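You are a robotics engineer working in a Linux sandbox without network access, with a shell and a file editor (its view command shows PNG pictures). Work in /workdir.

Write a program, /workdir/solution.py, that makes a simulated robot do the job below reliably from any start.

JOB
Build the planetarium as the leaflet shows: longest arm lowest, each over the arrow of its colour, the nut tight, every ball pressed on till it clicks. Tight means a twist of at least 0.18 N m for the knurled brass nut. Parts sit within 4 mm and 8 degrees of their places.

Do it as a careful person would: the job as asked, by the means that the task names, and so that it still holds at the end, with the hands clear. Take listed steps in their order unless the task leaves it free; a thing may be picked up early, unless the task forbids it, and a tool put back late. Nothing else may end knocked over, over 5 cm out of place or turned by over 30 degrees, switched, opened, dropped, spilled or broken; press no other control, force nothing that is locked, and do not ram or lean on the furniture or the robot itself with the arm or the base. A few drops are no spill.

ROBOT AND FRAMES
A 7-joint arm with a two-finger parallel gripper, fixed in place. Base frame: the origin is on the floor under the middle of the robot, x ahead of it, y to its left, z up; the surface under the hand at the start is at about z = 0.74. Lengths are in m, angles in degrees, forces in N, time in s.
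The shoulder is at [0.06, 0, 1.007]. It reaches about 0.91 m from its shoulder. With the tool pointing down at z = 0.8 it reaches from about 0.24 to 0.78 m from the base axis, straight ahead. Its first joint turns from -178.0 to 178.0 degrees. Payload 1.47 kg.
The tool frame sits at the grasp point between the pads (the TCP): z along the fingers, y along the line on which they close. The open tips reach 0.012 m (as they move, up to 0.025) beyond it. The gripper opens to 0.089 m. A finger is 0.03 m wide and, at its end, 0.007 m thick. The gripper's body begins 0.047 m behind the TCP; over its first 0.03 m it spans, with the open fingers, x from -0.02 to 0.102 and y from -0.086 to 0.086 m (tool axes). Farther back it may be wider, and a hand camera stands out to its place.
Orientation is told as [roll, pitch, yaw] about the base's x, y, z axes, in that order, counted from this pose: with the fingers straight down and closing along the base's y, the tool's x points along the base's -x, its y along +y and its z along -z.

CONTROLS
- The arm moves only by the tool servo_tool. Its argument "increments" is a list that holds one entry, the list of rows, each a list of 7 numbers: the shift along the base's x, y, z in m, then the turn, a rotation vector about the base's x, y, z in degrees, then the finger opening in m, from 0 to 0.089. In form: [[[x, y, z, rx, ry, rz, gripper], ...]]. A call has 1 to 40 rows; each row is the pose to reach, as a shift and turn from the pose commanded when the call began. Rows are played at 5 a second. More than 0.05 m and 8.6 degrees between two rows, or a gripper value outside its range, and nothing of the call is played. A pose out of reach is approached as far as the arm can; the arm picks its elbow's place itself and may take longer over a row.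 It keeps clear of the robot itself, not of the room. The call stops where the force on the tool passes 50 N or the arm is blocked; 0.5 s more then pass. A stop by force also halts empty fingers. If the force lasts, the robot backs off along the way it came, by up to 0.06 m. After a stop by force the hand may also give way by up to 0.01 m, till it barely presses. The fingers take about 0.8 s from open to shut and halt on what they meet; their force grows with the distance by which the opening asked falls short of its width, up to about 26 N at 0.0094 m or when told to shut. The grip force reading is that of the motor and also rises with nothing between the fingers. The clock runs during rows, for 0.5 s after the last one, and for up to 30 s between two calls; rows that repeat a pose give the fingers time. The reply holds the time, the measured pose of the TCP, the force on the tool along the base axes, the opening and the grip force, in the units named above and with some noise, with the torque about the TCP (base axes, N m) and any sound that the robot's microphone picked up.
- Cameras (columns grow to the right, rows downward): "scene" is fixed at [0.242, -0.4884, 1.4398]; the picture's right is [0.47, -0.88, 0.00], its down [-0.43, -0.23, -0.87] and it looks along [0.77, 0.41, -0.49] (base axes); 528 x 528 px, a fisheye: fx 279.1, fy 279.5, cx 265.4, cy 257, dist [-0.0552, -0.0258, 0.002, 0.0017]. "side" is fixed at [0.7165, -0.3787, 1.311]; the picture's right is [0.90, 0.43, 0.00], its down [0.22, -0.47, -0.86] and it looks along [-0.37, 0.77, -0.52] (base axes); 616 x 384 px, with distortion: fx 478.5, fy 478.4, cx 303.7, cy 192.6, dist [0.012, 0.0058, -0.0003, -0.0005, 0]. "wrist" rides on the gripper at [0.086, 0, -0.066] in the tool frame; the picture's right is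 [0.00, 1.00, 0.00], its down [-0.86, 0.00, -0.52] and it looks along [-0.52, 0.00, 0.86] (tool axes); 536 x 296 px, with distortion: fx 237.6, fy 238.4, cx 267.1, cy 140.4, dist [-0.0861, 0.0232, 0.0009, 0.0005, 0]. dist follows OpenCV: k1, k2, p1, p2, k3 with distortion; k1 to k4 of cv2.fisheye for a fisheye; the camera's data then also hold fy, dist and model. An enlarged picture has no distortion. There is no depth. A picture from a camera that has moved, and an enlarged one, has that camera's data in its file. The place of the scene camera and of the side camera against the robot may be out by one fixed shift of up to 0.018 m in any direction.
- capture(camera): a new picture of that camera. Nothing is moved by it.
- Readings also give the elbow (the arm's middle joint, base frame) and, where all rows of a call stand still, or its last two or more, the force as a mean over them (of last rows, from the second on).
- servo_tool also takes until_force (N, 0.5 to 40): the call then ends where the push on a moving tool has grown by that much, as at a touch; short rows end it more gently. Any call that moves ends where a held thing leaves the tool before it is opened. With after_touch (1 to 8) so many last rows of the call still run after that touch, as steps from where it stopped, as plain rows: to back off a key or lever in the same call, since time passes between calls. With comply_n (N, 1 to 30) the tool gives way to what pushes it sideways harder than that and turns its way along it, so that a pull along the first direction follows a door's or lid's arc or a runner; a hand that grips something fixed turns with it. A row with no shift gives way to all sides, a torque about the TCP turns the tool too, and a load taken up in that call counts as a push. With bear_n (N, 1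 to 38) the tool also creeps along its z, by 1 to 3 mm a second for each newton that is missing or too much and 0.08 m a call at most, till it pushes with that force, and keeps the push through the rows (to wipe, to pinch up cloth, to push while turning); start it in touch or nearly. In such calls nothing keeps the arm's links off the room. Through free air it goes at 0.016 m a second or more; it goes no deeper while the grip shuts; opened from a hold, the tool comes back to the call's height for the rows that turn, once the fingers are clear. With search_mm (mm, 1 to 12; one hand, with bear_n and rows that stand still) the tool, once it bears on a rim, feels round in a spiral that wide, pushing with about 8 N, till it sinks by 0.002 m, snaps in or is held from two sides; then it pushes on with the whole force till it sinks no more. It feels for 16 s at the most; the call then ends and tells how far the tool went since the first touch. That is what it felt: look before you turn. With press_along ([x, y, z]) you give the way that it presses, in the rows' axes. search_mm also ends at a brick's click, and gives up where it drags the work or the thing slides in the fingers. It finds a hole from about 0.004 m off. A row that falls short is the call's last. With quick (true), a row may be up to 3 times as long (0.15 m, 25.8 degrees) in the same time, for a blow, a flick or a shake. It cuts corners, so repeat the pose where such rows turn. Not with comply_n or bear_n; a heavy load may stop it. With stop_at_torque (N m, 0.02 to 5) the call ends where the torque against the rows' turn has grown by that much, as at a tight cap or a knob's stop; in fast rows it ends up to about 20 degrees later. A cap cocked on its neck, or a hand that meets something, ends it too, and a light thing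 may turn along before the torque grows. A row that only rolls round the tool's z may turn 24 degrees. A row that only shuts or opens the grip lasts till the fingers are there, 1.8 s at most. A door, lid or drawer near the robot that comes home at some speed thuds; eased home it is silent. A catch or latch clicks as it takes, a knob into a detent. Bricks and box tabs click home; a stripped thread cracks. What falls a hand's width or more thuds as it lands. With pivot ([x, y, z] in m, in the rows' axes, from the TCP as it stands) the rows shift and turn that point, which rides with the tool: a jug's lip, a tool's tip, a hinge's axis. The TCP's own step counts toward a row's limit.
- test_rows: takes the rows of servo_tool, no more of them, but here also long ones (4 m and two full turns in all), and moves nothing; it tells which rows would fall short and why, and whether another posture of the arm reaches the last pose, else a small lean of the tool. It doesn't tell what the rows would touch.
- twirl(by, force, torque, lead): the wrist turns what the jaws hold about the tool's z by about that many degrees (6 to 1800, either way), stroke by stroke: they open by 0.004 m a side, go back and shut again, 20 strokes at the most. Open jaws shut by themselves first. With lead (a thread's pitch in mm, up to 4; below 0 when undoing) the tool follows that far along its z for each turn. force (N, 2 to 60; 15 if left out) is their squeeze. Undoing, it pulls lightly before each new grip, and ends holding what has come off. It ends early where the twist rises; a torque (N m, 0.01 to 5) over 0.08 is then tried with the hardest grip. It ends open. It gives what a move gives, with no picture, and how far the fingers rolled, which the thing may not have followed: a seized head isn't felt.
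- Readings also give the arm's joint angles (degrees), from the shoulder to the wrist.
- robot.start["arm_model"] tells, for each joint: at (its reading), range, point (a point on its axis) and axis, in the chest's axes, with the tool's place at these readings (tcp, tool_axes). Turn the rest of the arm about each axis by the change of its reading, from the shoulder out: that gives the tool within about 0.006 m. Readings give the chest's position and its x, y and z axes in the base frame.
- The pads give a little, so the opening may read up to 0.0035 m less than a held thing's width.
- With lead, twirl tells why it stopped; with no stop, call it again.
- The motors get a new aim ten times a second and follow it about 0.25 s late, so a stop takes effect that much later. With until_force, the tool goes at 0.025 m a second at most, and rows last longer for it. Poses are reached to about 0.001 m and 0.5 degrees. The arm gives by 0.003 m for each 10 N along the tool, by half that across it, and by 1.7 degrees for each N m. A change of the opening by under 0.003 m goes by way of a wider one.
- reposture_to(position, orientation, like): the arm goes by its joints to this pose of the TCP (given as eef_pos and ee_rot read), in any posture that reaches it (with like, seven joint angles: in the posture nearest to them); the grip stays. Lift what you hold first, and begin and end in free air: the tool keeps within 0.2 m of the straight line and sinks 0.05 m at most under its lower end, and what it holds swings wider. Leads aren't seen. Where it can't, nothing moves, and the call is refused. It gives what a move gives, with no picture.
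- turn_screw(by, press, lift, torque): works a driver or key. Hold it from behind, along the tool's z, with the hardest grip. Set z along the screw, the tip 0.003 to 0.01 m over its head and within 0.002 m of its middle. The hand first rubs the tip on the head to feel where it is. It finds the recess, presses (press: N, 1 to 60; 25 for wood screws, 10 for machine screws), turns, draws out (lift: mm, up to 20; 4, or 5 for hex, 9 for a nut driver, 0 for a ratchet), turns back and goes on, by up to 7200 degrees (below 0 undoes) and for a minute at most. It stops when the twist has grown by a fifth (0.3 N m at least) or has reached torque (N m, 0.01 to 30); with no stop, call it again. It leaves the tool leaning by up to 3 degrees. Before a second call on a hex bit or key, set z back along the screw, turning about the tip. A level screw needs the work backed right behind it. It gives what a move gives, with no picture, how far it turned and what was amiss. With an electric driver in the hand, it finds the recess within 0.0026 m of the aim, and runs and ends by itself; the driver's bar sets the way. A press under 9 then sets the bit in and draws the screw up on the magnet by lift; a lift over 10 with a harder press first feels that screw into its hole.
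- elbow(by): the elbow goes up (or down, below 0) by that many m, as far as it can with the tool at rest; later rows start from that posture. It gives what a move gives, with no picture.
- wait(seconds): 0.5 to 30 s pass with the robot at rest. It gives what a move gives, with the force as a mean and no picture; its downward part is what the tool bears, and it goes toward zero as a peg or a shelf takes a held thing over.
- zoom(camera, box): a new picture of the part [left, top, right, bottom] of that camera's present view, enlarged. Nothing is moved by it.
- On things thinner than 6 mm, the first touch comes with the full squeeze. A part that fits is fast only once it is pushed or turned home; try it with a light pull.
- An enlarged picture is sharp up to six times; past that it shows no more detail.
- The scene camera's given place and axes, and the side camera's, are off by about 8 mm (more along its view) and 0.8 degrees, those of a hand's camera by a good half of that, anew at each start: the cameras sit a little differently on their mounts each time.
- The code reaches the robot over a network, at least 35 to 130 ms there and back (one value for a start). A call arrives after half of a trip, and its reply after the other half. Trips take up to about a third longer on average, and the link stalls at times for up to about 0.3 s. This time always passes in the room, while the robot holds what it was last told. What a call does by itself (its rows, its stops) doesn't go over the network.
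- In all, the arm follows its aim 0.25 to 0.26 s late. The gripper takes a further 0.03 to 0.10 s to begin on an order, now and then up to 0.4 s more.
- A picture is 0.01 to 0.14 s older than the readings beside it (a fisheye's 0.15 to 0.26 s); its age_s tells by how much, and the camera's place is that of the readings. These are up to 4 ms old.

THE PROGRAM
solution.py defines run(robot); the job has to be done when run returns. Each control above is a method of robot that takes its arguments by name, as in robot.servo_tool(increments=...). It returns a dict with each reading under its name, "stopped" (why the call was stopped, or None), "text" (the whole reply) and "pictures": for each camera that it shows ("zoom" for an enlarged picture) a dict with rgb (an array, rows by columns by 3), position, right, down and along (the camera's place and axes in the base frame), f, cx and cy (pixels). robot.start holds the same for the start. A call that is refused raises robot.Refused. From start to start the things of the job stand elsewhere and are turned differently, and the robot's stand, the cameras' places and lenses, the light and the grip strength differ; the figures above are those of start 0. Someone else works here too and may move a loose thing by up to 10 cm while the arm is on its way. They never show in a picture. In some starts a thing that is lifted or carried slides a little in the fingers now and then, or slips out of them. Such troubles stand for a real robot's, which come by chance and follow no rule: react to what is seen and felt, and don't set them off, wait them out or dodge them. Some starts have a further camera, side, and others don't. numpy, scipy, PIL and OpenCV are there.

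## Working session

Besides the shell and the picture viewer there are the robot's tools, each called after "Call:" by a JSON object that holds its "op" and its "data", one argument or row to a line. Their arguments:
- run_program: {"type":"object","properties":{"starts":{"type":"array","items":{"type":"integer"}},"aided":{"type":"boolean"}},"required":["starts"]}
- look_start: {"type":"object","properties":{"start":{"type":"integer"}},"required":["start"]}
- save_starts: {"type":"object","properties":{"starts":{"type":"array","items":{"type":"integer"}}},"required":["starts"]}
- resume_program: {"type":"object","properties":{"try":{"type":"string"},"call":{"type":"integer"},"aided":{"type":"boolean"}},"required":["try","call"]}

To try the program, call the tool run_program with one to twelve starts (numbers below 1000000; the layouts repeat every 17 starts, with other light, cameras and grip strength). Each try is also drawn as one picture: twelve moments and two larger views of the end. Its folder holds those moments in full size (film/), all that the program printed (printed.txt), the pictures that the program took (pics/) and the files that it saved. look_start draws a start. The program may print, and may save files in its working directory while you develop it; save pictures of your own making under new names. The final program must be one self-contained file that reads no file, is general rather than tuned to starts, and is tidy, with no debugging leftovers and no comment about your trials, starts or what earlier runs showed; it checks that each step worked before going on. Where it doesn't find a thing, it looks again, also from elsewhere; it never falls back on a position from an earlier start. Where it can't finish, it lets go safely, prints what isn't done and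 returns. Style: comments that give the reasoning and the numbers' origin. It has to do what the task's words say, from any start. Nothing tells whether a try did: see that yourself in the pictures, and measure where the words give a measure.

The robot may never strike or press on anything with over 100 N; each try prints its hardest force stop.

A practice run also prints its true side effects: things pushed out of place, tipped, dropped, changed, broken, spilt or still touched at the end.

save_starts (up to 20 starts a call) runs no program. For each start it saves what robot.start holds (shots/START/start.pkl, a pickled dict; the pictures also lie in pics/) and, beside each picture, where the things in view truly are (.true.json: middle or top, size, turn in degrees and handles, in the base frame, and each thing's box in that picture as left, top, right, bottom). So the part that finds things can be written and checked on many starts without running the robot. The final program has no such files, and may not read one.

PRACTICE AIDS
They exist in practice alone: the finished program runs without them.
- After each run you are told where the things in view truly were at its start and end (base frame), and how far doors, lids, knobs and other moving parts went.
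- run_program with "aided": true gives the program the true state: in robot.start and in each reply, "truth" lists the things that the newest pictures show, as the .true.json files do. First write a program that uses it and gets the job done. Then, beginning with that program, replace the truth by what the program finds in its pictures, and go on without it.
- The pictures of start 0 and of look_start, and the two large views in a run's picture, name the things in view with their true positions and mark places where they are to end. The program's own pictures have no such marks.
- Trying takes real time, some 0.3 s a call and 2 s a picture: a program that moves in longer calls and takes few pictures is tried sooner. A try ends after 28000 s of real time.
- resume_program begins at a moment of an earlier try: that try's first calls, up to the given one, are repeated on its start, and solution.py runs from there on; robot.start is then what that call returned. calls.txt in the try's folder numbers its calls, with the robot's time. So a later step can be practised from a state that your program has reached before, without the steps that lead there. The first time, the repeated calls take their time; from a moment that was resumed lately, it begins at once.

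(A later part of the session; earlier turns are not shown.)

View /workdir/v/a.png

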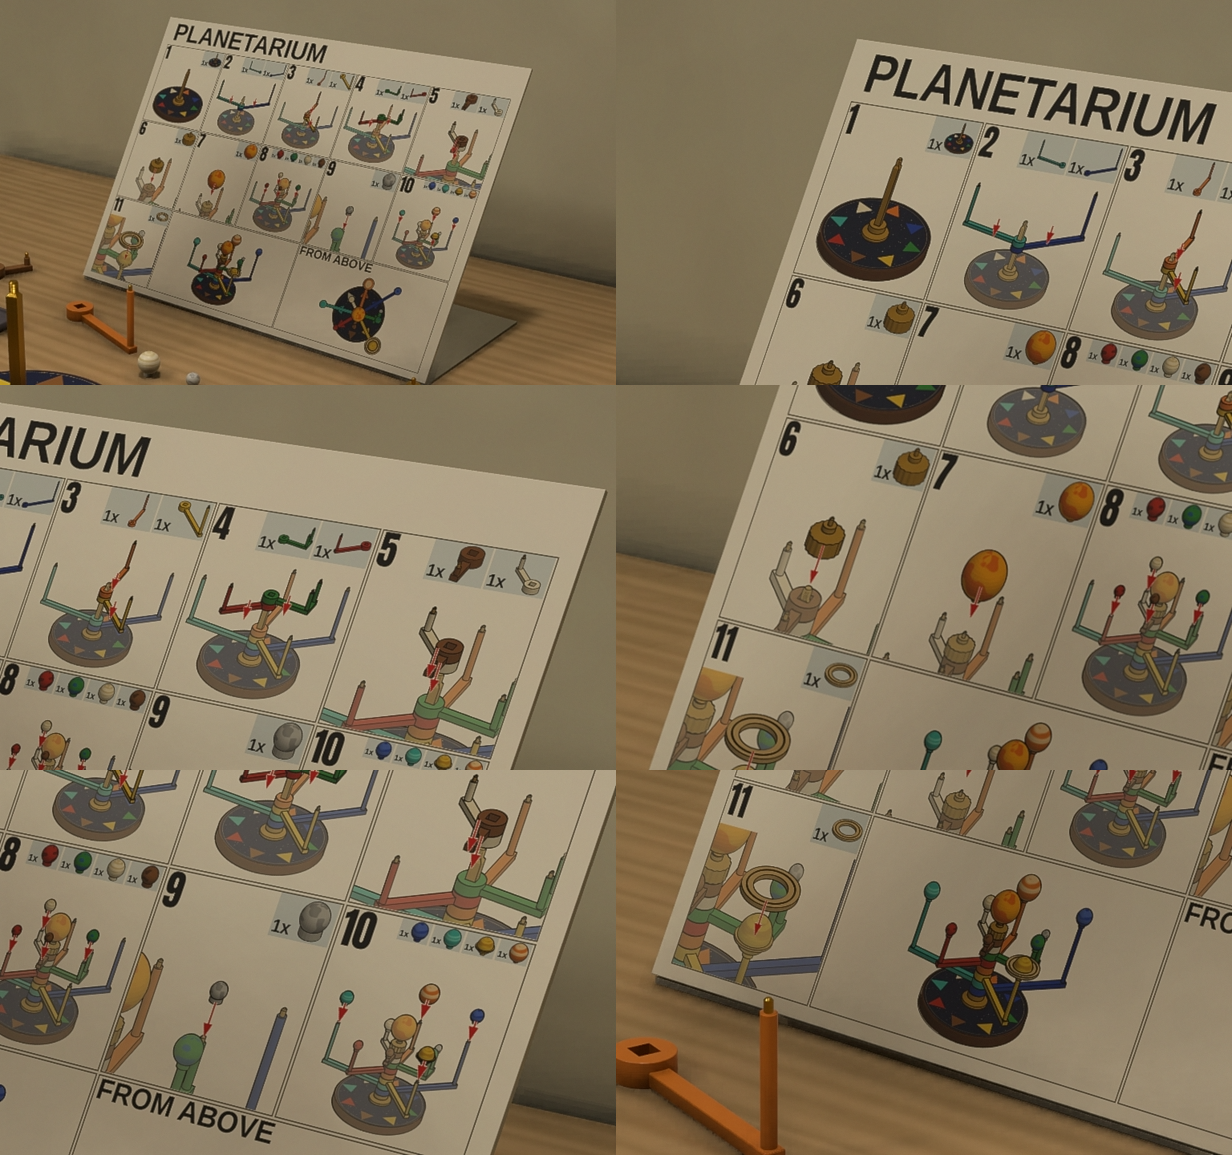

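View /workdir/v/b.png

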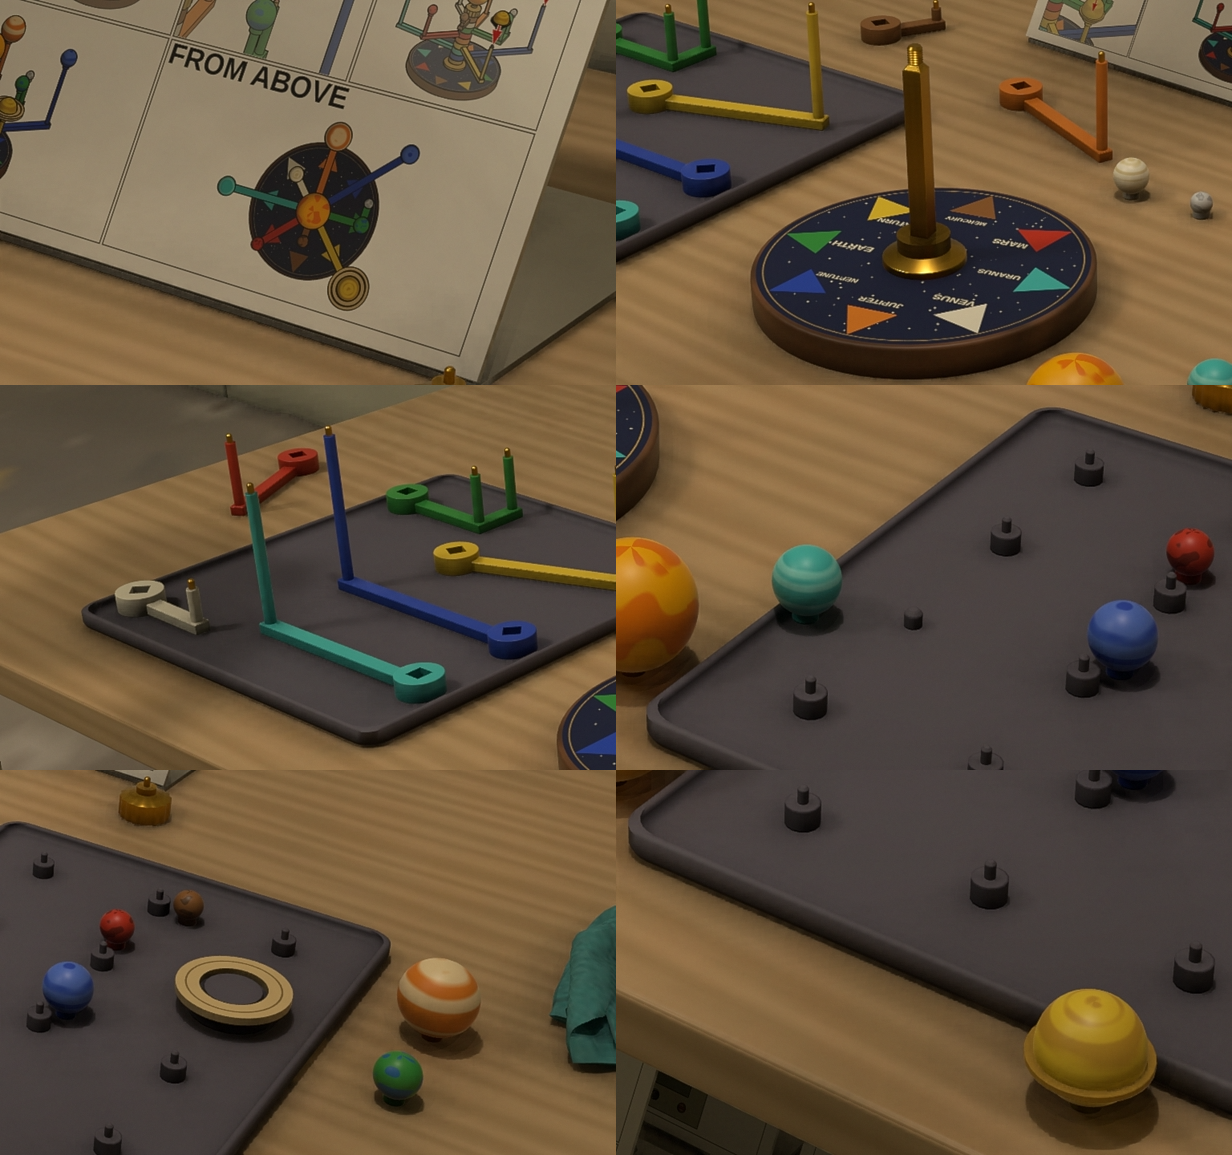

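View /workdir/runs/002_start1/film.png

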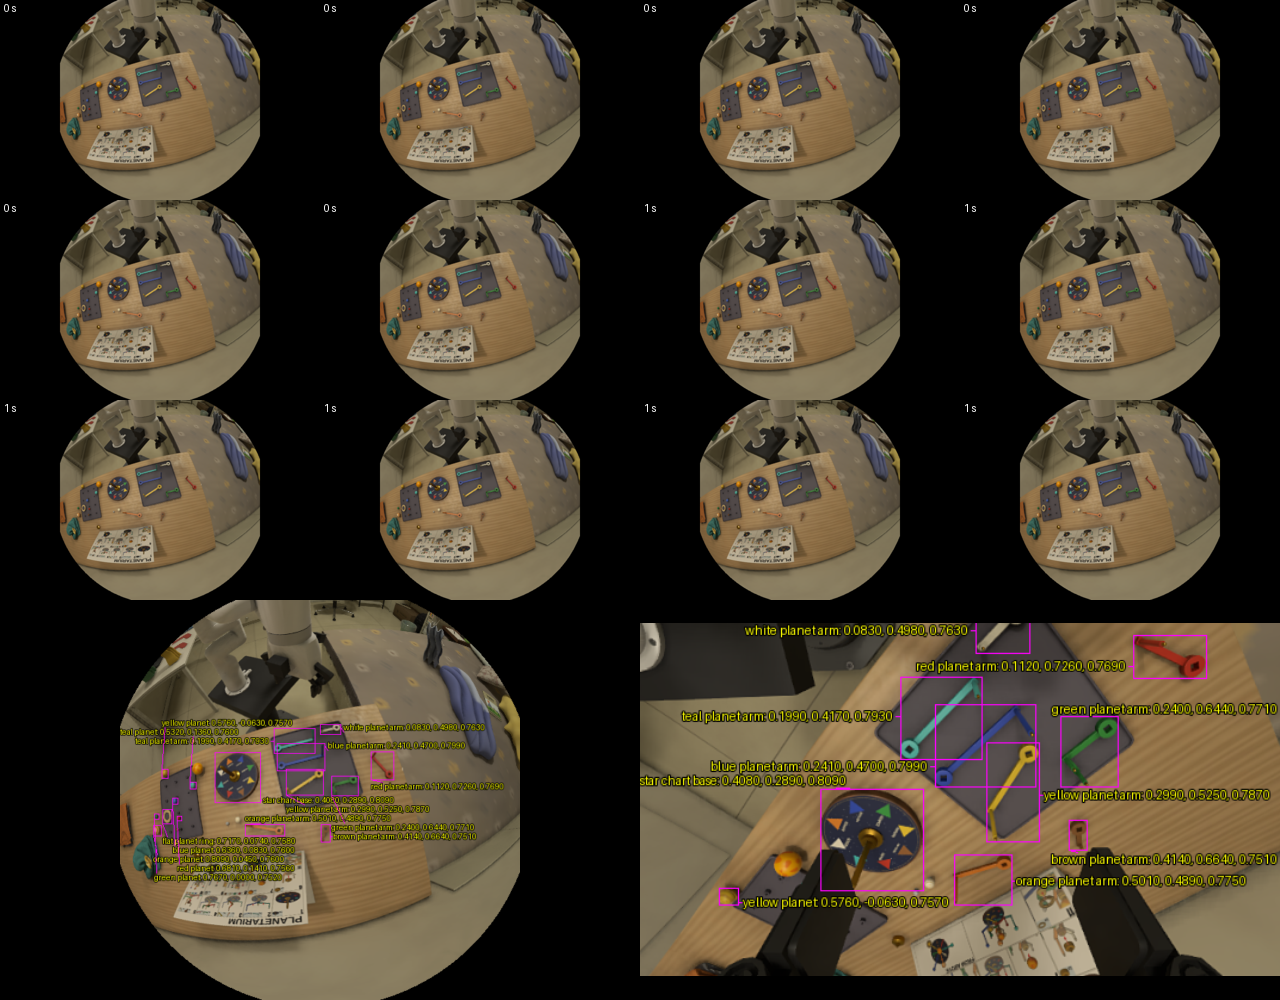

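```bash
cd /workdir; python3 -c "
import json,glob,numpy as np
for i in range(17):
    T={}
    for f in glob.glob(f'shots/{i}/pics/*.true.json'):
        for t in json.load(open(f))['things']: T[t['name']]=t
    b=T['star chart base']
    print(i,len(T),'base',b['centre'],b['yaw'],b['foot_top_z'],'r=%.2f'%np.hypot(b['centre'][0]-.06,b['centre'][1]))
    print('    ',' '.join('%s:%.2f%s'%(n.replace(' planet','').replace(' ','_'),np.hypot(t['centre'][0]-.06,t['centre'][1]),'(t%d)'%t['tilt'] if t['tilt']>1 else '') for n,t in T.items() if n!='star chart base'))
"
```

```text
0 16 base [0.371, 0.442, 0.809] -45.0 [0.74, 0.879] r=0.54
     blue_arm:0.72 teal_arm:0.38 yellow_arm:0.65 flat_ring:0.58 orange_arm:0.55 red_arm:0.78 green_arm:0.68 white_arm:0.55 brown_arm:0.69 blue:0.56 teal:0.70 yellow:0.73 orange:0.52 red:0.35 green:0.57
1 16 base [0.408, 0.289, 0.809] 150.0 [0.74, 0.879] r=0.45
     blue_arm:0.50 teal_arm:0.44 yellow_arm:0.58 flat_ring:0.66 orange_arm:0.66 red_arm:0.73 green_arm:0.67 white_arm:0.50 brown_arm:0.75 blue:0.58 teal:0.49 yellow:0.52 orange:0.75 red:0.64 green:0.71
2 16 base [0.632, -0.011, 0.809] -90.0 [0.74, 0.879] r=0.57
     blue_arm:0.60 teal_arm:0.43 yellow_arm:0.74 flat_ring:0.65 orange_arm:0.41 red_arm:0.79 green_arm:0.71 white_arm:0.67 brown_arm:0.60 blue:0.47 teal:0.36 yellow:0.50 orange:0.59(t118) red:0.59 green:0.52
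3 16 base [0.511, -0.019, 0.809] 149.0 [0.74, 0.879] r=0.45
     blue_arm:0.40 teal_arm:0.25 yellow_arm:0.52 flat_ring:0.57 orange_arm:0.45 red_arm:0.49 green_arm:0.64 white_arm:0.58 brown_arm:0.33 blue:0.44 teal:0.28 yellow:0.67 orange:0.62 red:0.44 green:0.59
4 16 base [0.352, 0.454, 0.809] -158.0 [0.74, 0.879] r=0.54
     blue_arm:0.54 teal_arm:0.49 yellow_arm:0.64 flat_ring:0.54 orange_arm:0.75 red_arm:0.77 green_arm:0.72 white_arm:0.32 brown_arm:0.63 blue:0.67(t63) teal:0.51 yellow:0.39 orange:0.27 red:0.62 green:0.42
5 16 base [0.438, 0.305, 0.809] -47.0 [0.74, 0.879] r=0.49
     blue_arm:0.46 teal_arm:0.34 yellow_arm:0.58 flat_ring:0.62 orange_arm:0.32 red_arm:0.55 green_arm:0.65 white_arm:0.69 brown_arm:0.54 blue:0.62 teal:0.55 yellow:0.62(t151) orange:0.43 red:0.74 green:0.62
6 16 base [0.421, 0.302, 0.809] 46.0 [0.74, 0.879] r=0.47
     blue_arm:0.57 teal_arm:0.48 yellow_arm:0.71 flat_ring:0.70 orange_arm:0.70 red_arm:0.78 green_arm:0.65 white_arm:0.54 brown_arm:0.76 blue:0.61 teal:0.54 yellow:0.51 orange:0.79 red:0.66 green:0.42
7 16 base [0.481, 0.334, 0.809] -44.0 [0.74, 0.879] r=0.54
     blue_arm:0.35 teal_arm:0.48 yellow_arm:0.46 flat_ring:0.66 orange_arm:0.32 red_arm:0.65 green_arm:0.75 white_arm:0.65 brown_arm:0.80 blue:0.59 teal:0.81 yellow:0.48 orange:0.70 red:0.76 green:0.71
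8 16 base [0.364, 0.475, 0.809] -48.0 [0.74, 0.879] r=0.56
     blue_arm:0.57 teal_arm:0.39 yellow_arm:0.72 flat_ring:0.58 orange_arm:0.62 red_arm:0.78 green_arm:0.74 white_arm:0.59 brown_arm:0.75 blue:0.58 teal:0.57(t118) yellow:0.69 orange:0.53 red:0.50(t118) green:0.65
9 16 base [0.58, 0.057, 0.809] 2.0 [0.74, 0.879] r=0.52
     blue_arm:0.43 teal_arm:0.67 yellow_arm:0.54 flat_ring:0.53 orange_arm:0.36 red_arm:0.43 green_arm:0.64 white_arm:0.58 brown_arm:0.36 blue:0.55 teal:0.57(t65) yellow:0.33 orange:0.45 red:0.25 green:0.39
10 16 base [0.407, 0.406, 0.809] -45.0 [0.74, 0.879] r=0.53
     blue_arm:0.48 teal_arm:0.38 yellow_arm:0.71 flat_ring:0.60 orange_arm:0.53 red_arm:0.69 green_arm:0.81 white_arm:0.54 brown_arm:0.53 blue:0.64 teal:0.40 yellow:0.60(t49) orange:0.49 red:0.41 green:0.71
11 16 base [0.534, -0.095, 0.809] -120.0 [0.74, 0.879] r=0.48
     blue_arm:0.42 teal_arm:0.59 yellow_arm:0.51 flat_ring:0.61 orange_arm:0.22 red_arm:0.29 green_arm:0.62 white_arm:0.47 brown_arm:0.61 blue:0.72 teal:0.55 yellow:0.29 orange:0.61 red:0.68 green:0.53
12 16 base [0.581, 0.065, 0.809] -3.0 [0.74, 0.879] r=0.53
     blue_arm:0.52 teal_arm:0.45 yellow_arm:0.35 flat_ring:0.54 orange_arm:0.27 red_arm:0.65 green_arm:0.61 white_arm:0.57 brown_arm:0.60 blue:0.45(t65) teal:0.58 yellow:0.28 orange:0.66 red:0.53 green:0.34
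13 16 base [0.643, 0.136, 0.809] 88.0 [0.74, 0.879] r=0.60
     blue_arm:0.60 teal_arm:0.55 yellow_arm:0.64 flat_ring:0.54 orange_arm:0.69 red_arm:0.72 green_arm:0.85 white_arm:0.75 brown_arm:0.86 blue:0.51 teal:0.36 yellow:0.42 orange:0.38 red:0.34 green:0.47
14 16 base [0.333, 0.329, 0.809] 122.0 [0.74, 0.879] r=0.43
     blue_arm:0.40 teal_arm:0.47 yellow_arm:0.61 flat_ring:0.59 orange_arm:0.66 red_arm:0.55 green_arm:0.65 white_arm:0.69 brown_arm:0.47 blue:0.32(t66) teal:0.45 yellow:0.65 orange:0.64 red:0.61 green:0.29
15 16 base [0.526, 0.038, 0.809] -89.0 [0.74, 0.879] r=0.47
     blue_arm:0.31 teal_arm:0.46 yellow_arm:0.66 flat_ring:0.54 orange_arm:0.51 red_arm:0.78 green_arm:0.65 white_arm:0.52 brown_arm:0.68 blue:0.41(t66) teal:0.46 yellow:0.60 orange:0.51 red:0.33(t69) green:0.61(t65)
16 16 base [0.549, 0.018, 0.809] 149.0 [0.74, 0.879] r=0.49
     blue_arm:0.49 teal_arm:0.41 yellow_arm:0.71 flat_ring:0.57 orange_arm:0.77 red_arm:0.57 green_arm:0.64 white_arm:0.48 brown_arm:0.56 blue:0.32 teal:0.59 yellow:0.57 orange:0.46 red:0.50 green:0.66
```

View /workdir/v/side1.png

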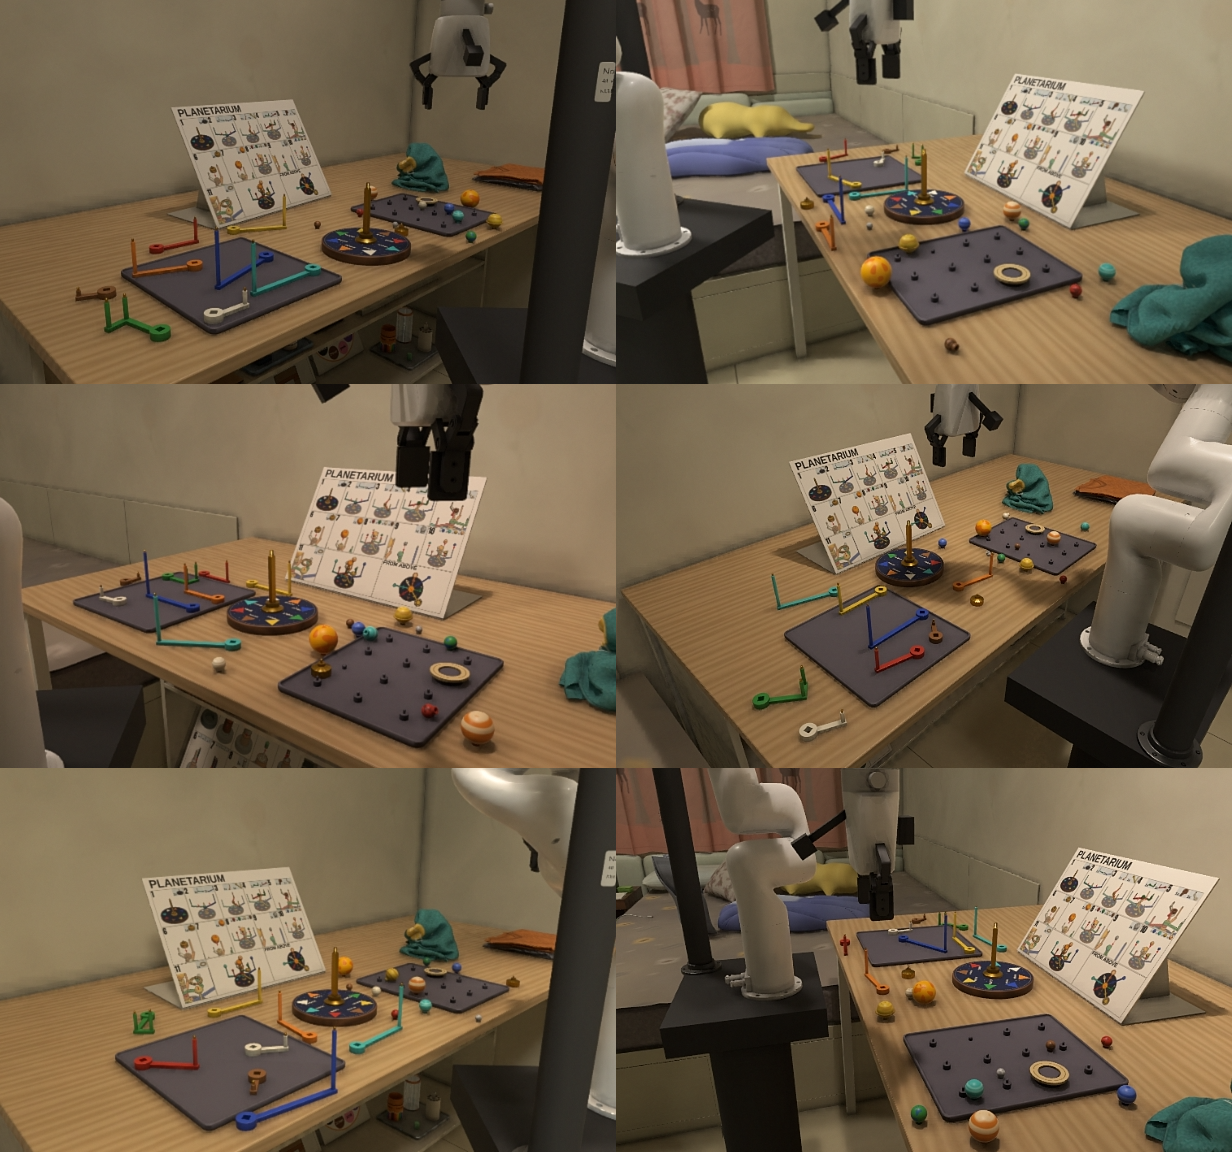

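View /workdir/v/side2.png

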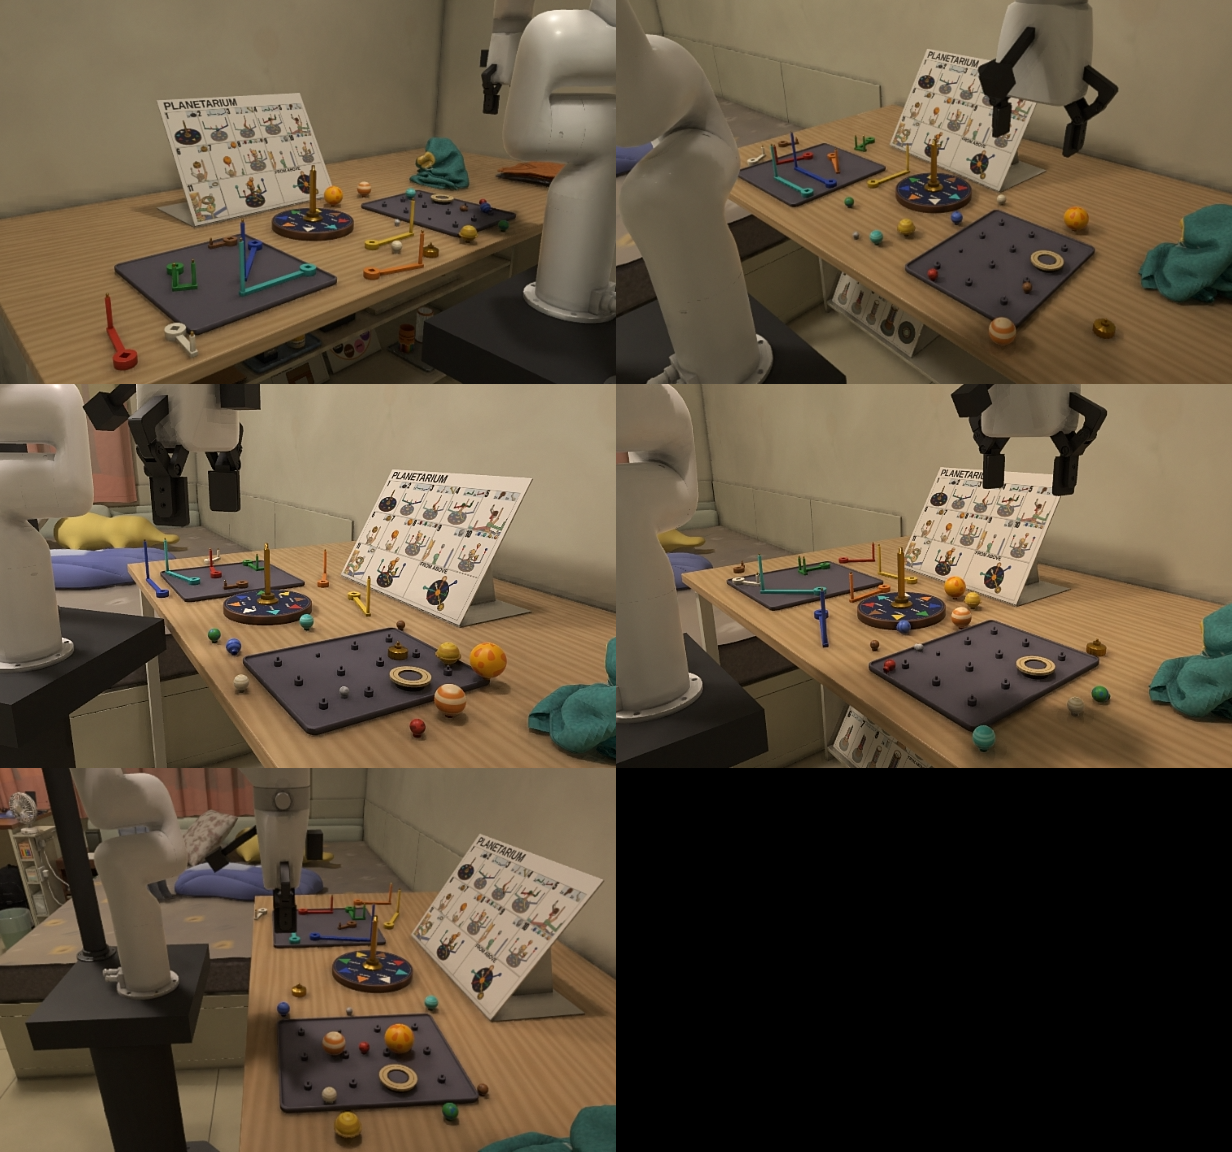

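```bash
cd /workdir; python3 -c "
import pickle,numpy as np
np.set_printoptions(precision=4,suppress=True,linewidth=150)
R0=np.diag([-1,1,-1.])
for i in range(17):
    d=pickle.load(open(f'shots/{i}/start.pkl','rb'))
    p=d['pictures']['wrist']
    print(i,R0@(p['position']-d['eef_pos']),R0@p['right'],R0@p['along'],p['f'],p['cx'],p['cy'],p['fy'],p['dist'][:2])
"
cat > solution.py <<'E'
import os, sys, time
import numpy as np
def run(robot):
    print(os.getcwd(), os.path.exists('/workdir/shots'), sys.version, os.cpu_count())
    print([a for a in dir(robot) if not a.startswith('_')])
    t=time.time()
    r=robot.servo_tool(increments=[[[0,0,-0.02*i,0,0,8*i,0.089] for i in range(1,4)]])
    print(time.time()-t, r['text'], list(r.keys()), list(r['pictures'].keys()))
    t=time.time()
    r=robot.capture(camera='wrist')
    print(time.time()-t, r['text'], list(r.keys()), list(r['pictures'].keys()))
    t=time.time()
    r=robot.zoom(camera='wrist',box=[200,100,300,150])
    print(time.time()-t, r['text'], list(r.keys()), list(r['pictures'].keys()), r['pictures']['zoom']['rgb'].shape)
    t=time.time()
    r=robot.zoom(camera='wrist',box=[200,100,300,200])
    print(time.time()-t, r['text'], r['pictures']['zoom']['rgb'].shape)
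    r=robot.zoom(camera='wrist',box=[0,0,536,296])
    print(r['text'], {k:(v if k!='rgb' else v.shape) for k,v in r['pictures']['zoom'].items()})
    r=robot.test_rows(increments=[[[0.5,0,-0.1,0,0,0,0.089],[0.2,0,-0.1,0,0,170,0.089]]])
    print(r)
    r=robot.wait(seconds=0.5)
    print(r)
E
```

```text
0 [ 0.0874  0.0003 -0.0668] [-0.0018  1.      0.0004] [-0.5177 -0.0013  0.8556] 237.6 267.1 140.4 238.4 [-0.0861  0.0232]
1 [ 0.0858 -0.0001 -0.0667] [ 0.0012  1.     -0.0018] [-0.5158  0.0022  0.8568] 237.6 267.1 140.4 238.4 [-0.0861  0.0232]
2 [ 0.0864  0.001  -0.0667] [-0.0015  1.      0.0024] [-0.5169 -0.0028  0.8561] 237.6 267.1 140.4 238.4 [-0.0861  0.0232]
3 [ 0.086   0.001  -0.0667] [ 0.0012  1.     -0.0011] [-0.517   0.0016  0.856 ] 237.6 267.1 140.4 238.4 [-0.0861  0.0232]
4 [ 0.0857 -0.0002 -0.0665] [-0.0022  1.      0.0003] [-0.5173 -0.0014  0.8558] 237.6 267.1 140.4 238.4 [-0.0861  0.0232]
5 [ 0.0869  0.0007 -0.0666] [0.0007 1.     0.0007] [-0.518  -0.0003  0.8553] 237.6 267.1 140.4 238.4 [-0.0861  0.0232]
6 [ 0.0872 -0.0003 -0.0668] [0.0001 1.     0.0005] [-0.5164 -0.0004  0.8563] 237.6 267.1 140.4 238.4 [-0.0861  0.0232]
7 [ 0.0857 -0.0009 -0.0669] [-0.0022  1.     -0.0013] [-0.5164 -0.0001  0.8563] 237.6 267.1 140.4 238.4 [-0.0861  0.0232]
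8 [ 0.0856  0.0004 -0.0666] [-0.0014  1.     -0.0003] [-0.5179 -0.0005  0.8554] 237.6 267.1 140.4 238.4 [-0.0861  0.0232]
9 [ 0.0872  0.     -0.0665] [-0.0011  1.     -0.0005] [-0.5178 -0.0002  0.8555] 237.6 267.1 140.4 238.4 [-0.0861  0.0232]
10 [ 0.087   0.0003 -0.0669] [-0.0005  1.      0.0006] [-0.5162 -0.0008  0.8565] 237.6 267.1 140.4 238.4 [-0.0861  0.0232]
11 [ 0.0863  0.0009 -0.0665] [-0.0009  1.     -0.0026] [-0.5169  0.0018  0.8561] 237.6 267.1 140.4 238.4 [-0.0861  0.0232]
12 [ 0.0866 -0.001  -0.0669] [-0.0012  1.      0.0014] [-0.518  -0.0018  0.8554] 237.6 267.1 140.4 238.4 [-0.0861  0.0232]
13 [ 0.0873 -0.0003 -0.0668] [ 0.0005  1.     -0.0003] [-0.5165  0.0006  0.8563] 237.6 267.1 140.4 238.4 [-0.0861  0.0232]
14 [ 0.087  -0.0008 -0.0668] [0.0003 1.     0.0003] [-0.5161 -0.0001  0.8565] 237.6 267.1 140.4 238.4 [-0.0861  0.0232]
15 [ 0.0861 -0.0008 -0.0667] [-0.0002  1.      0.0008] [-0.5167 -0.0008  0.8561] 237.6 267.1 140.4 238.4 [-0.0861  0.0232]
16 [ 0.0858  0.0008 -0.0667] [-0.0013  1.      0.0005] [-0.5175 -0.0011  0.8557] 237.6 267.1 140.4 238.4 [-0.0861  0.0232]
```

Call:
{"op": "run_program", "data": {
  "starts": [16]
}}

```text
start 16: the program ran to its end; ended at 3 s after 7 calls; force stops 0; side effects: none; picture: runs/003_start16/film.png
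truly, at the start (base frame, m): star chart base middle [0.549, 0.018, 0.809], turned 149.0 degrees; blue planet arm middle [0.506, 0.2, 0.799], turned -12.0 degrees; teal planet arm middle [0.385, 0.254, 0.793], turned 90.0 degrees; yellow planet arm middle [0.679, 0.339, 0.781], turned 63.0 degrees; flat planet ring middle [0.509, -0.355, 0.758], turned -90.0 degrees; orange planet arm middle [0.652, 0.498, 0.775], turned -6.0 degrees; red planet arm middle [0.461, 0.408, 0.775], turned -2.0 degrees; green planet arm middle [0.575, 0.386, 0.771], turned -90.0 degrees; white planet arm middle [0.294, 0.415, 0.757], turned -110.0 degrees; brown planet arm middle [0.536, 0.287, 0.757], turned -152.0 degrees; blue planet middle [0.344, -0.141, 0.754], turned -57.0 degrees; teal planet middle [0.631, -0.142, 0.754], turned 151.0 degrees; yellow planet middle [0.418, -0.444, 0.757], turned -174.0 degrees; orange planet middle [0.422, -0.277, 0.766], turned 156.0 degrees; red planet middle [0.473, -0.276, 0.756], turned -149.0 degrees; green planet middle [0.564, -0.425, 0.752], turned -164.0 degrees
truly, at the end (base frame, m): star chart base middle [0.549, 0.018, 0.809], turned 149.0 degrees; blue planet arm middle [0.506, 0.2, 0.799], turned -12.0 degrees; teal planet arm middle [0.385, 0.254, 0.793], turned 90.0 degrees; yellow planet arm middle [0.679, 0.339, 0.781], turned 63.0 degrees; flat planet ring middle [0.509, -0.355, 0.758], turned -90.0 degrees; orange planet arm middle [0.652, 0.498, 0.775], turned -6.0 degrees; red planet arm middle [0.461, 0.408, 0.775], turned -2.0 degrees; green planet arm middle [0.575, 0.386, 0.771], turned -90.0 degrees; white planet arm middle [0.294, 0.415, 0.757], turned -110.0 degrees; brown planet arm middle [0.536, 0.287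, 0.757], turned -152.0 degrees; blue planet middle [0.344, -0.141, 0.754], turned -57.0 degrees; teal planet middle [0.631, -0.142, 0.754], turned 151.0 degrees; yellow planet middle [0.418, -0.444, 0.757], turned -174.0 degrees; orange planet middle [0.422, -0.277, 0.766], turned 156.0 degrees; red planet middle [0.473, -0.276, 0.756], turned -149.0 degrees; green planet middle [0.564, -0.425, 0.752], turned -164.0 degrees

['Refused', 'start']
0.8431246280670166 clock: 1.2
eef_pos: [0.3472, -0.2388, 0.923]
ee_rot: [0.1, -0.1, 24.3]
force: [0.0, 0.3, 0.2]
ft_torque: [-0.01, -0.02, 0.0]
finger_gap: 0.0888
grip_force: 0.0
joint angles: [-41.0, -15.4, 1.1, 140.5, 0.6, 55.0, 115.4]
elbow: [0.0361, 0.0158, 1.3039]
joints allow a turn about the tool's z of: [60.0, -340.0]
chest position: [-0.0, 0.0, 1.0069]
chest axes: [[1.0, 0.0, 0.0], [0.0, 1.0, 0.0], [0.0, 0.0, 1.0]] ['stopped', 'text', 'clock', 'eef_pos', 'ee_rot', 'force', 'ft_torque', 'finger_gap', 'grip_force', 'joint angles', 'elbow', "joints allow a turn about the tool's z of", 'chest position', 'chest axes', 'pictures'] []
1.1894080638885498 taken ['stopped', 'text', 'taken', 'pictures'] ['wrist']
0.7058131694793701 5.32 times; it has an f, cx and cy of its own ['stopped', 'text', '5.32 times; it has an f, cx and cy of its own', 'pictures'] ['zoom'] (294, 536, 3)
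1.0783641338348389 2.91 times; it has an f, cx and cy of its own (294, 536, 3)
0.91 times; it has an f, cx and cy of its own {'position': array([ 0.2676, -0.2735,  0.9894]), 'right': array([-4.081e-01,  9.129e-01,  4.000e-04]), 'down': array([0.7799, 0.3484, 0.5199]), 'along': array([ 0.4745,  0.2126, -0.8542]), 'f': 217.4, 'cx': 267.6, 'cy': 139.7, 'age_s': 0.026, 'rgb': (294, 536, 3)}
{'stopped': None, 'text': 'would fall short: row 1, 2 (row 1: the arm is stretched; short by 0.111 m and 0.0 degrees; another posture of the arm reaches the last pose)', 'would fall short': 'row 1, 2 (row 1: the arm is stretched; short by 0.111 m and 0.0 degrees; another posture of the arm reaches the last pose)', 'pictures': {}}
{'stopped': None, 'text': 'clock: 3.0\neef_pos: [0.3464, -0.2389, 0.9231]\nee_rot: [0.1, -0.2, 24.2]\nforce: [-0.4, 0.4, 0.0]\nmean force: [-0.06, -0.18, -0.02]\nft_torque: [-0.03, -0.01, 0.0]\nfinger_gap: 0.0888\ngrip_force: 0.0\njoint angles: [-41.1, -15.6, 1.1, 140.7, 0.6, 54.9, 115.5]\nelbow: [0.0402, 0.0174, 1.3046]\nchest position: [-0.0, 0.0, 1.0069]\nchest axes: [[1.0, 0.0, 0.0], [0.0, 1.0, 0.0], [0.0, 0.0, 1.0]]', 'clock': 3.0, 'eef_pos': [0.3464, -0.2389, 0.9231], 'ee_rot': [0.1, -0.2, 24.2], 'force': [-0.4, 0.4, 0.0], 'mean force': [-0.06, -0.18, -0.02], 'ft_torque': [-0.03, -0.01, 0.0], 'finger_gap': 0.0888, 'grip_force': 0.0, 'joint angles': [-41.1, -15.6, 1.1, 140.7, 0.6, 54.9, 115.5], 'elbow': [0.0402, 0.0174, 1.3046], 'chest position': [-0.0, 0.0, 1.0069], 'chest axes': [[1.0, 0.0, 0.0], [0.0, 1.0, 0.0], [0.0, 0.0, 1.0]], 'pictures': {}}
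```

```bash
cd /workdir; head -3 runs/003_start16/printed.txt; cat runs/003_start16/calls.txt; python3 -c "
import cv2, numpy as np,glob
fs=sorted(glob.glob('runs/003_start16/pics/00[1-9]*.png')); print(fs)
ims=[cv2.imread(f)[:294] for f in fs]
cv2.imwrite('v/a.png',np.vstack([np.hstack(ims[i:i+2]) for i in (0,2)]))
"; which gcc g++ cc clang; python3 -c "import numba" ; python3 -c "import torch"; python3 -c "import sklearn";python3 -c "import matplotlib"; python3 -c "import mujoco"
```

```text
/workdir/runs/003_start16 True 3.13.15 (main, Aug  5 2026, 12:25:43) [GCC 15.3.0] 2
['Refused', 'start']
0.8431246280670166 clock: 1.2
1 1.2 s servo_tool
2 1.3 s capture
3 1.5 s zoom
4 1.6 s zoom
5 1.7 s zoom
6 1.9 s test_rows
7 3.0 s wait
['runs/003_start16/pics/002_wrist.png', 'runs/003_start16/pics/003_zoom.png', 'runs/003_start16/pics/004_zoom.png', 'runs/003_start16/pics/005_zoom.png']which: no gcc in (/usr/local/sbin:/usr/local/bin:/usr/sbin:/usr/bin:/sbin:/bin)
which: no g++ in (/usr/local/sbin:/usr/local/bin:/usr/sbin:/usr/bin:/sbin:/bin)
which: no cc in (/usr/local/sbin:/usr/local/bin:/usr/sbin:/usr/bin:/sbin:/bin)
which: no clang in (/usr/local/sbin:/usr/local/bin:/usr/sbin:/usr/bin:/sbin:/bin)
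Traceback (most recent call last):
  File "<string>", line 1, in <module>
    import numba
ModuleNotFoundError: No module named 'numba'
Traceback (most recent call last):
  File "<string>", line 1, in <module>
    import torch
ModuleNotFoundError: No module named 'torch'
Traceback (most recent call last):
  File "<string>", line 1, in <module>
    import sklearn
ModuleNotFoundError: No module named 'sklearn'
Traceback (most recent call last):
  File "<string>", line 1, in <module>
    import matplotlib
ModuleNotFoundError: No module named 'matplotlib'
```

View /workdir/v/a.png

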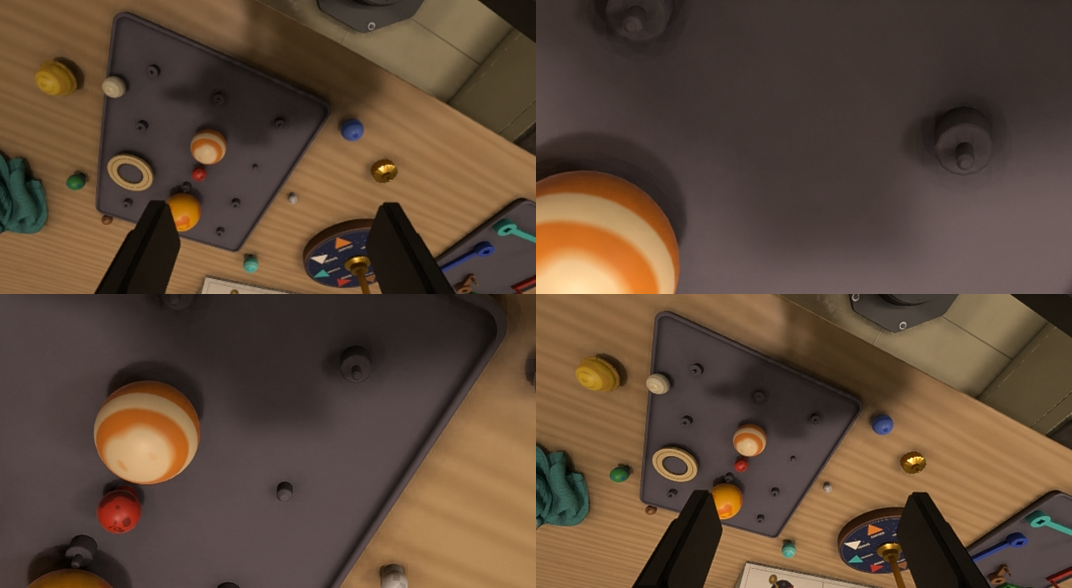

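```bash
mkdir -p /workdir/dev; cd /workdir/dev; cat > x0.py <<'E'
"""Small helper library for the exploratory runs."""
import numpy as np, pickle, time
from scipy.spatial.transform import Rotation as Rot
R0=np.diag([-1.,1,-1])
def rv(v): return Rot.from_rotvec(np.radians(v)).as_matrix()
def Rz(a): return rv([0,0,a])
def Ry(a): return rv([0,a,0])
def Rx(a): return rv([a,0,0])
def logr(R): return np.degrees(Rot.from_matrix(R).as_rotvec())
def eul(e): return Rz(e[2])@Ry(e[1])@Rx(e[0])@R0
CAM=np.array([.0865,0,-.0667]); ALONG=np.array([-.517,0,.856])
class X:
    def __init__(s,robot):
        s.r=robot; s.log=[('start',{},robot.start)]; s.n=0
        s.take(robot.start); s.cp=s.p.copy(); s.cR=s.R.copy(); s.g=0.089
    def take(s,d):
        if 'eef_pos' in d:
            s.d=d; s.p=np.array(d['eef_pos']); s.R=eul(d['ee_rot']); s.q=np.array(d['joint angles'])
    def call(s,name,**k):
        d=getattr(s.r,name)(**k); s.n+=1; s.take(d); s.log.append((name,k,d)); return d
    def save(s): pickle.dump(s.log,open('log.pkl','wb'))
    def show(s,tag=''):
        d=s.d
        print(s.n,tag,'t',d['clock'],'p',d['eef_pos'],'e',d['ee_rot'],'err',((s.p-s.cp)*1000).round(1),logr(s.R@s.cR.T).round(1),'F',d.get('mean force',d['force']),'T',d['ft_torque'],'gap',d['finger_gap'],d['grip_force'],'q',d['joint angles'],'STOP '+str(d['stopped']) if d['stopped'] else '',
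          [l for l in d['text'].split('\n') if l.split(':')[0] not in ('clock','eef_pos','ee_rot','force','mean force','ft_torque','finger_gap','grip_force','joint angles','elbow','chest position','chest axes',"joints allow a turn about the tool's z of")])
    def go(s,p=None,R=None,g=None,step=.03,astep=7.,hold=2,tag='',spin=None,**k):
        p=s.cp if p is None else np.array(p,float); R=s.cR if R is None else R
        if g is not None: s.g=g
        dp=p-s.cp; w=logr(R@s.cR.T)
        n=max(1,int(np.ceil(max(np.linalg.norm(dp)/step,np.linalg.norm(w)/astep))))
        if n+hold>40:
            s.go(s.cp+dp/2,rv(w/2)@s.cR,g,step,astep,0,**k); return s.go(p,R,g,step,astep,hold,tag,**k)
        rows=[list(map(float,[*(dp*i/n),*(w*i/n),s.g])) for i in range(1,n+1)]
        rows+=[rows[-1]]*hold
        d=s.call('servo_tool',increments=[rows],**k)
        s.cp,s.cR=p.copy(),R.copy()
        s.show(tag)
        if d['stopped'] or 'bear_n' in k: s.cp,s.cR=s.p.copy(),s.R.copy()
        return d
    def yaw_to(s,a):
        while True:
            cur=np.degrees(np.arctan2(-s.cR[1,0],-s.cR[0,0])); 
            break
    def look(s,pt,R,dist,ang=0,**k):
        """Place the tool so that pt lies dist from the camera, ang degrees under the picture's middle."""
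        a=Ry(-ang)@ALONG
        return s.go(np.array(pt)-R@(CAM+a*dist),R,**k)
    def pix(s,pt):
        v=s.R.T@(np.array(pt)-s.p)-CAM
        down=np.cross(ALONG,[0,1,0]); z=v@ALONG
        x,y=v[1]/z,v@down/z; r2=x*x+y*y; k=1-.0861*r2+.0232*r2*r2
        return 267.1+237.6*x*k,140.4+238.4*y*k,z
    def zoom(s,pt,size):
        u,v,z=s.pix(pt); h=max(237.6*size/z,49.3)/2; w=h*536/296
        u=np.clip(u,w,536-w); v=np.clip(v,h,296-h)
        return s.call('zoom',camera='wrist',box=[int(max(0,u-w)),int(max(0,v-h)),int(min(536,u+w)),int(min(296,v+h))])
    def zoomcam(s,cam,pt,size):
        c=s.log[0][2]['pictures'][cam]; v=np.array(pt)-c['position']; z=v@c['along']
        u,v=c['cx']+c['f']*(v@c['right'])/z,c['cy']+c['f']*(v@c['down'])/z
        H,W=c['rgb'].shape[:2]; h=c['f']*size/z/2; w=h*W/H
        return s.call('zoom',camera=cam,box=[int(max(0,u-w)),int(max(0,v-h)),int(min(W,u+w)),int(min(H,v+h))])
E
cd ..; cat > solution.py <<'E'
import sys; sys.path.insert(0,'/workdir/dev')
from x0 import *
def run(robot):
    x=X(robot)
    B=np.array([0.364,0.475,0.758])
    try:
        # gripper shape from the side camera
        for yaw,g in ((-90,.089),(-160,.089),(-160,.02),(-70,.02)):
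            x.go([.47,-.02,.93],Rz(yaw)@R0,g=g,hold=4)
            x.zoomcam('side',[.47,-.02,1.0],.24)
            x.zoomcam('side',[.47,-.02,.96],.13)
        x.go([.4,.25,1.02],Rz(-90)@R0,g=.089)
        for yaw,tx,ty in ((-90,0,0),(-30,0,0),(10,0,0),(-30,0,25),(-90,20,20),(-90,-20,20),(-140,0,25),(-190,0,10),(-230,0,0),(-190,0,-15)):
            R=Rz(yaw)@Rx(tx)@Ry(ty)@R0
            x.look(B,R,.33,-5,hold=4)
            x.zoom(B,.2)
            x.zoom(B+[0,0,.11],.05)
        x.go(hold=5); 
        for d in (.0002,.0002,.0005,.001,-.0002,-.0002,-.0005,-.001):
            x.go(x.cp+[d,0,0],hold=3)
        for i in range(3): x.call('wait',seconds=1); x.show()
    finally: x.save()
E
```

```text
(no output)
```

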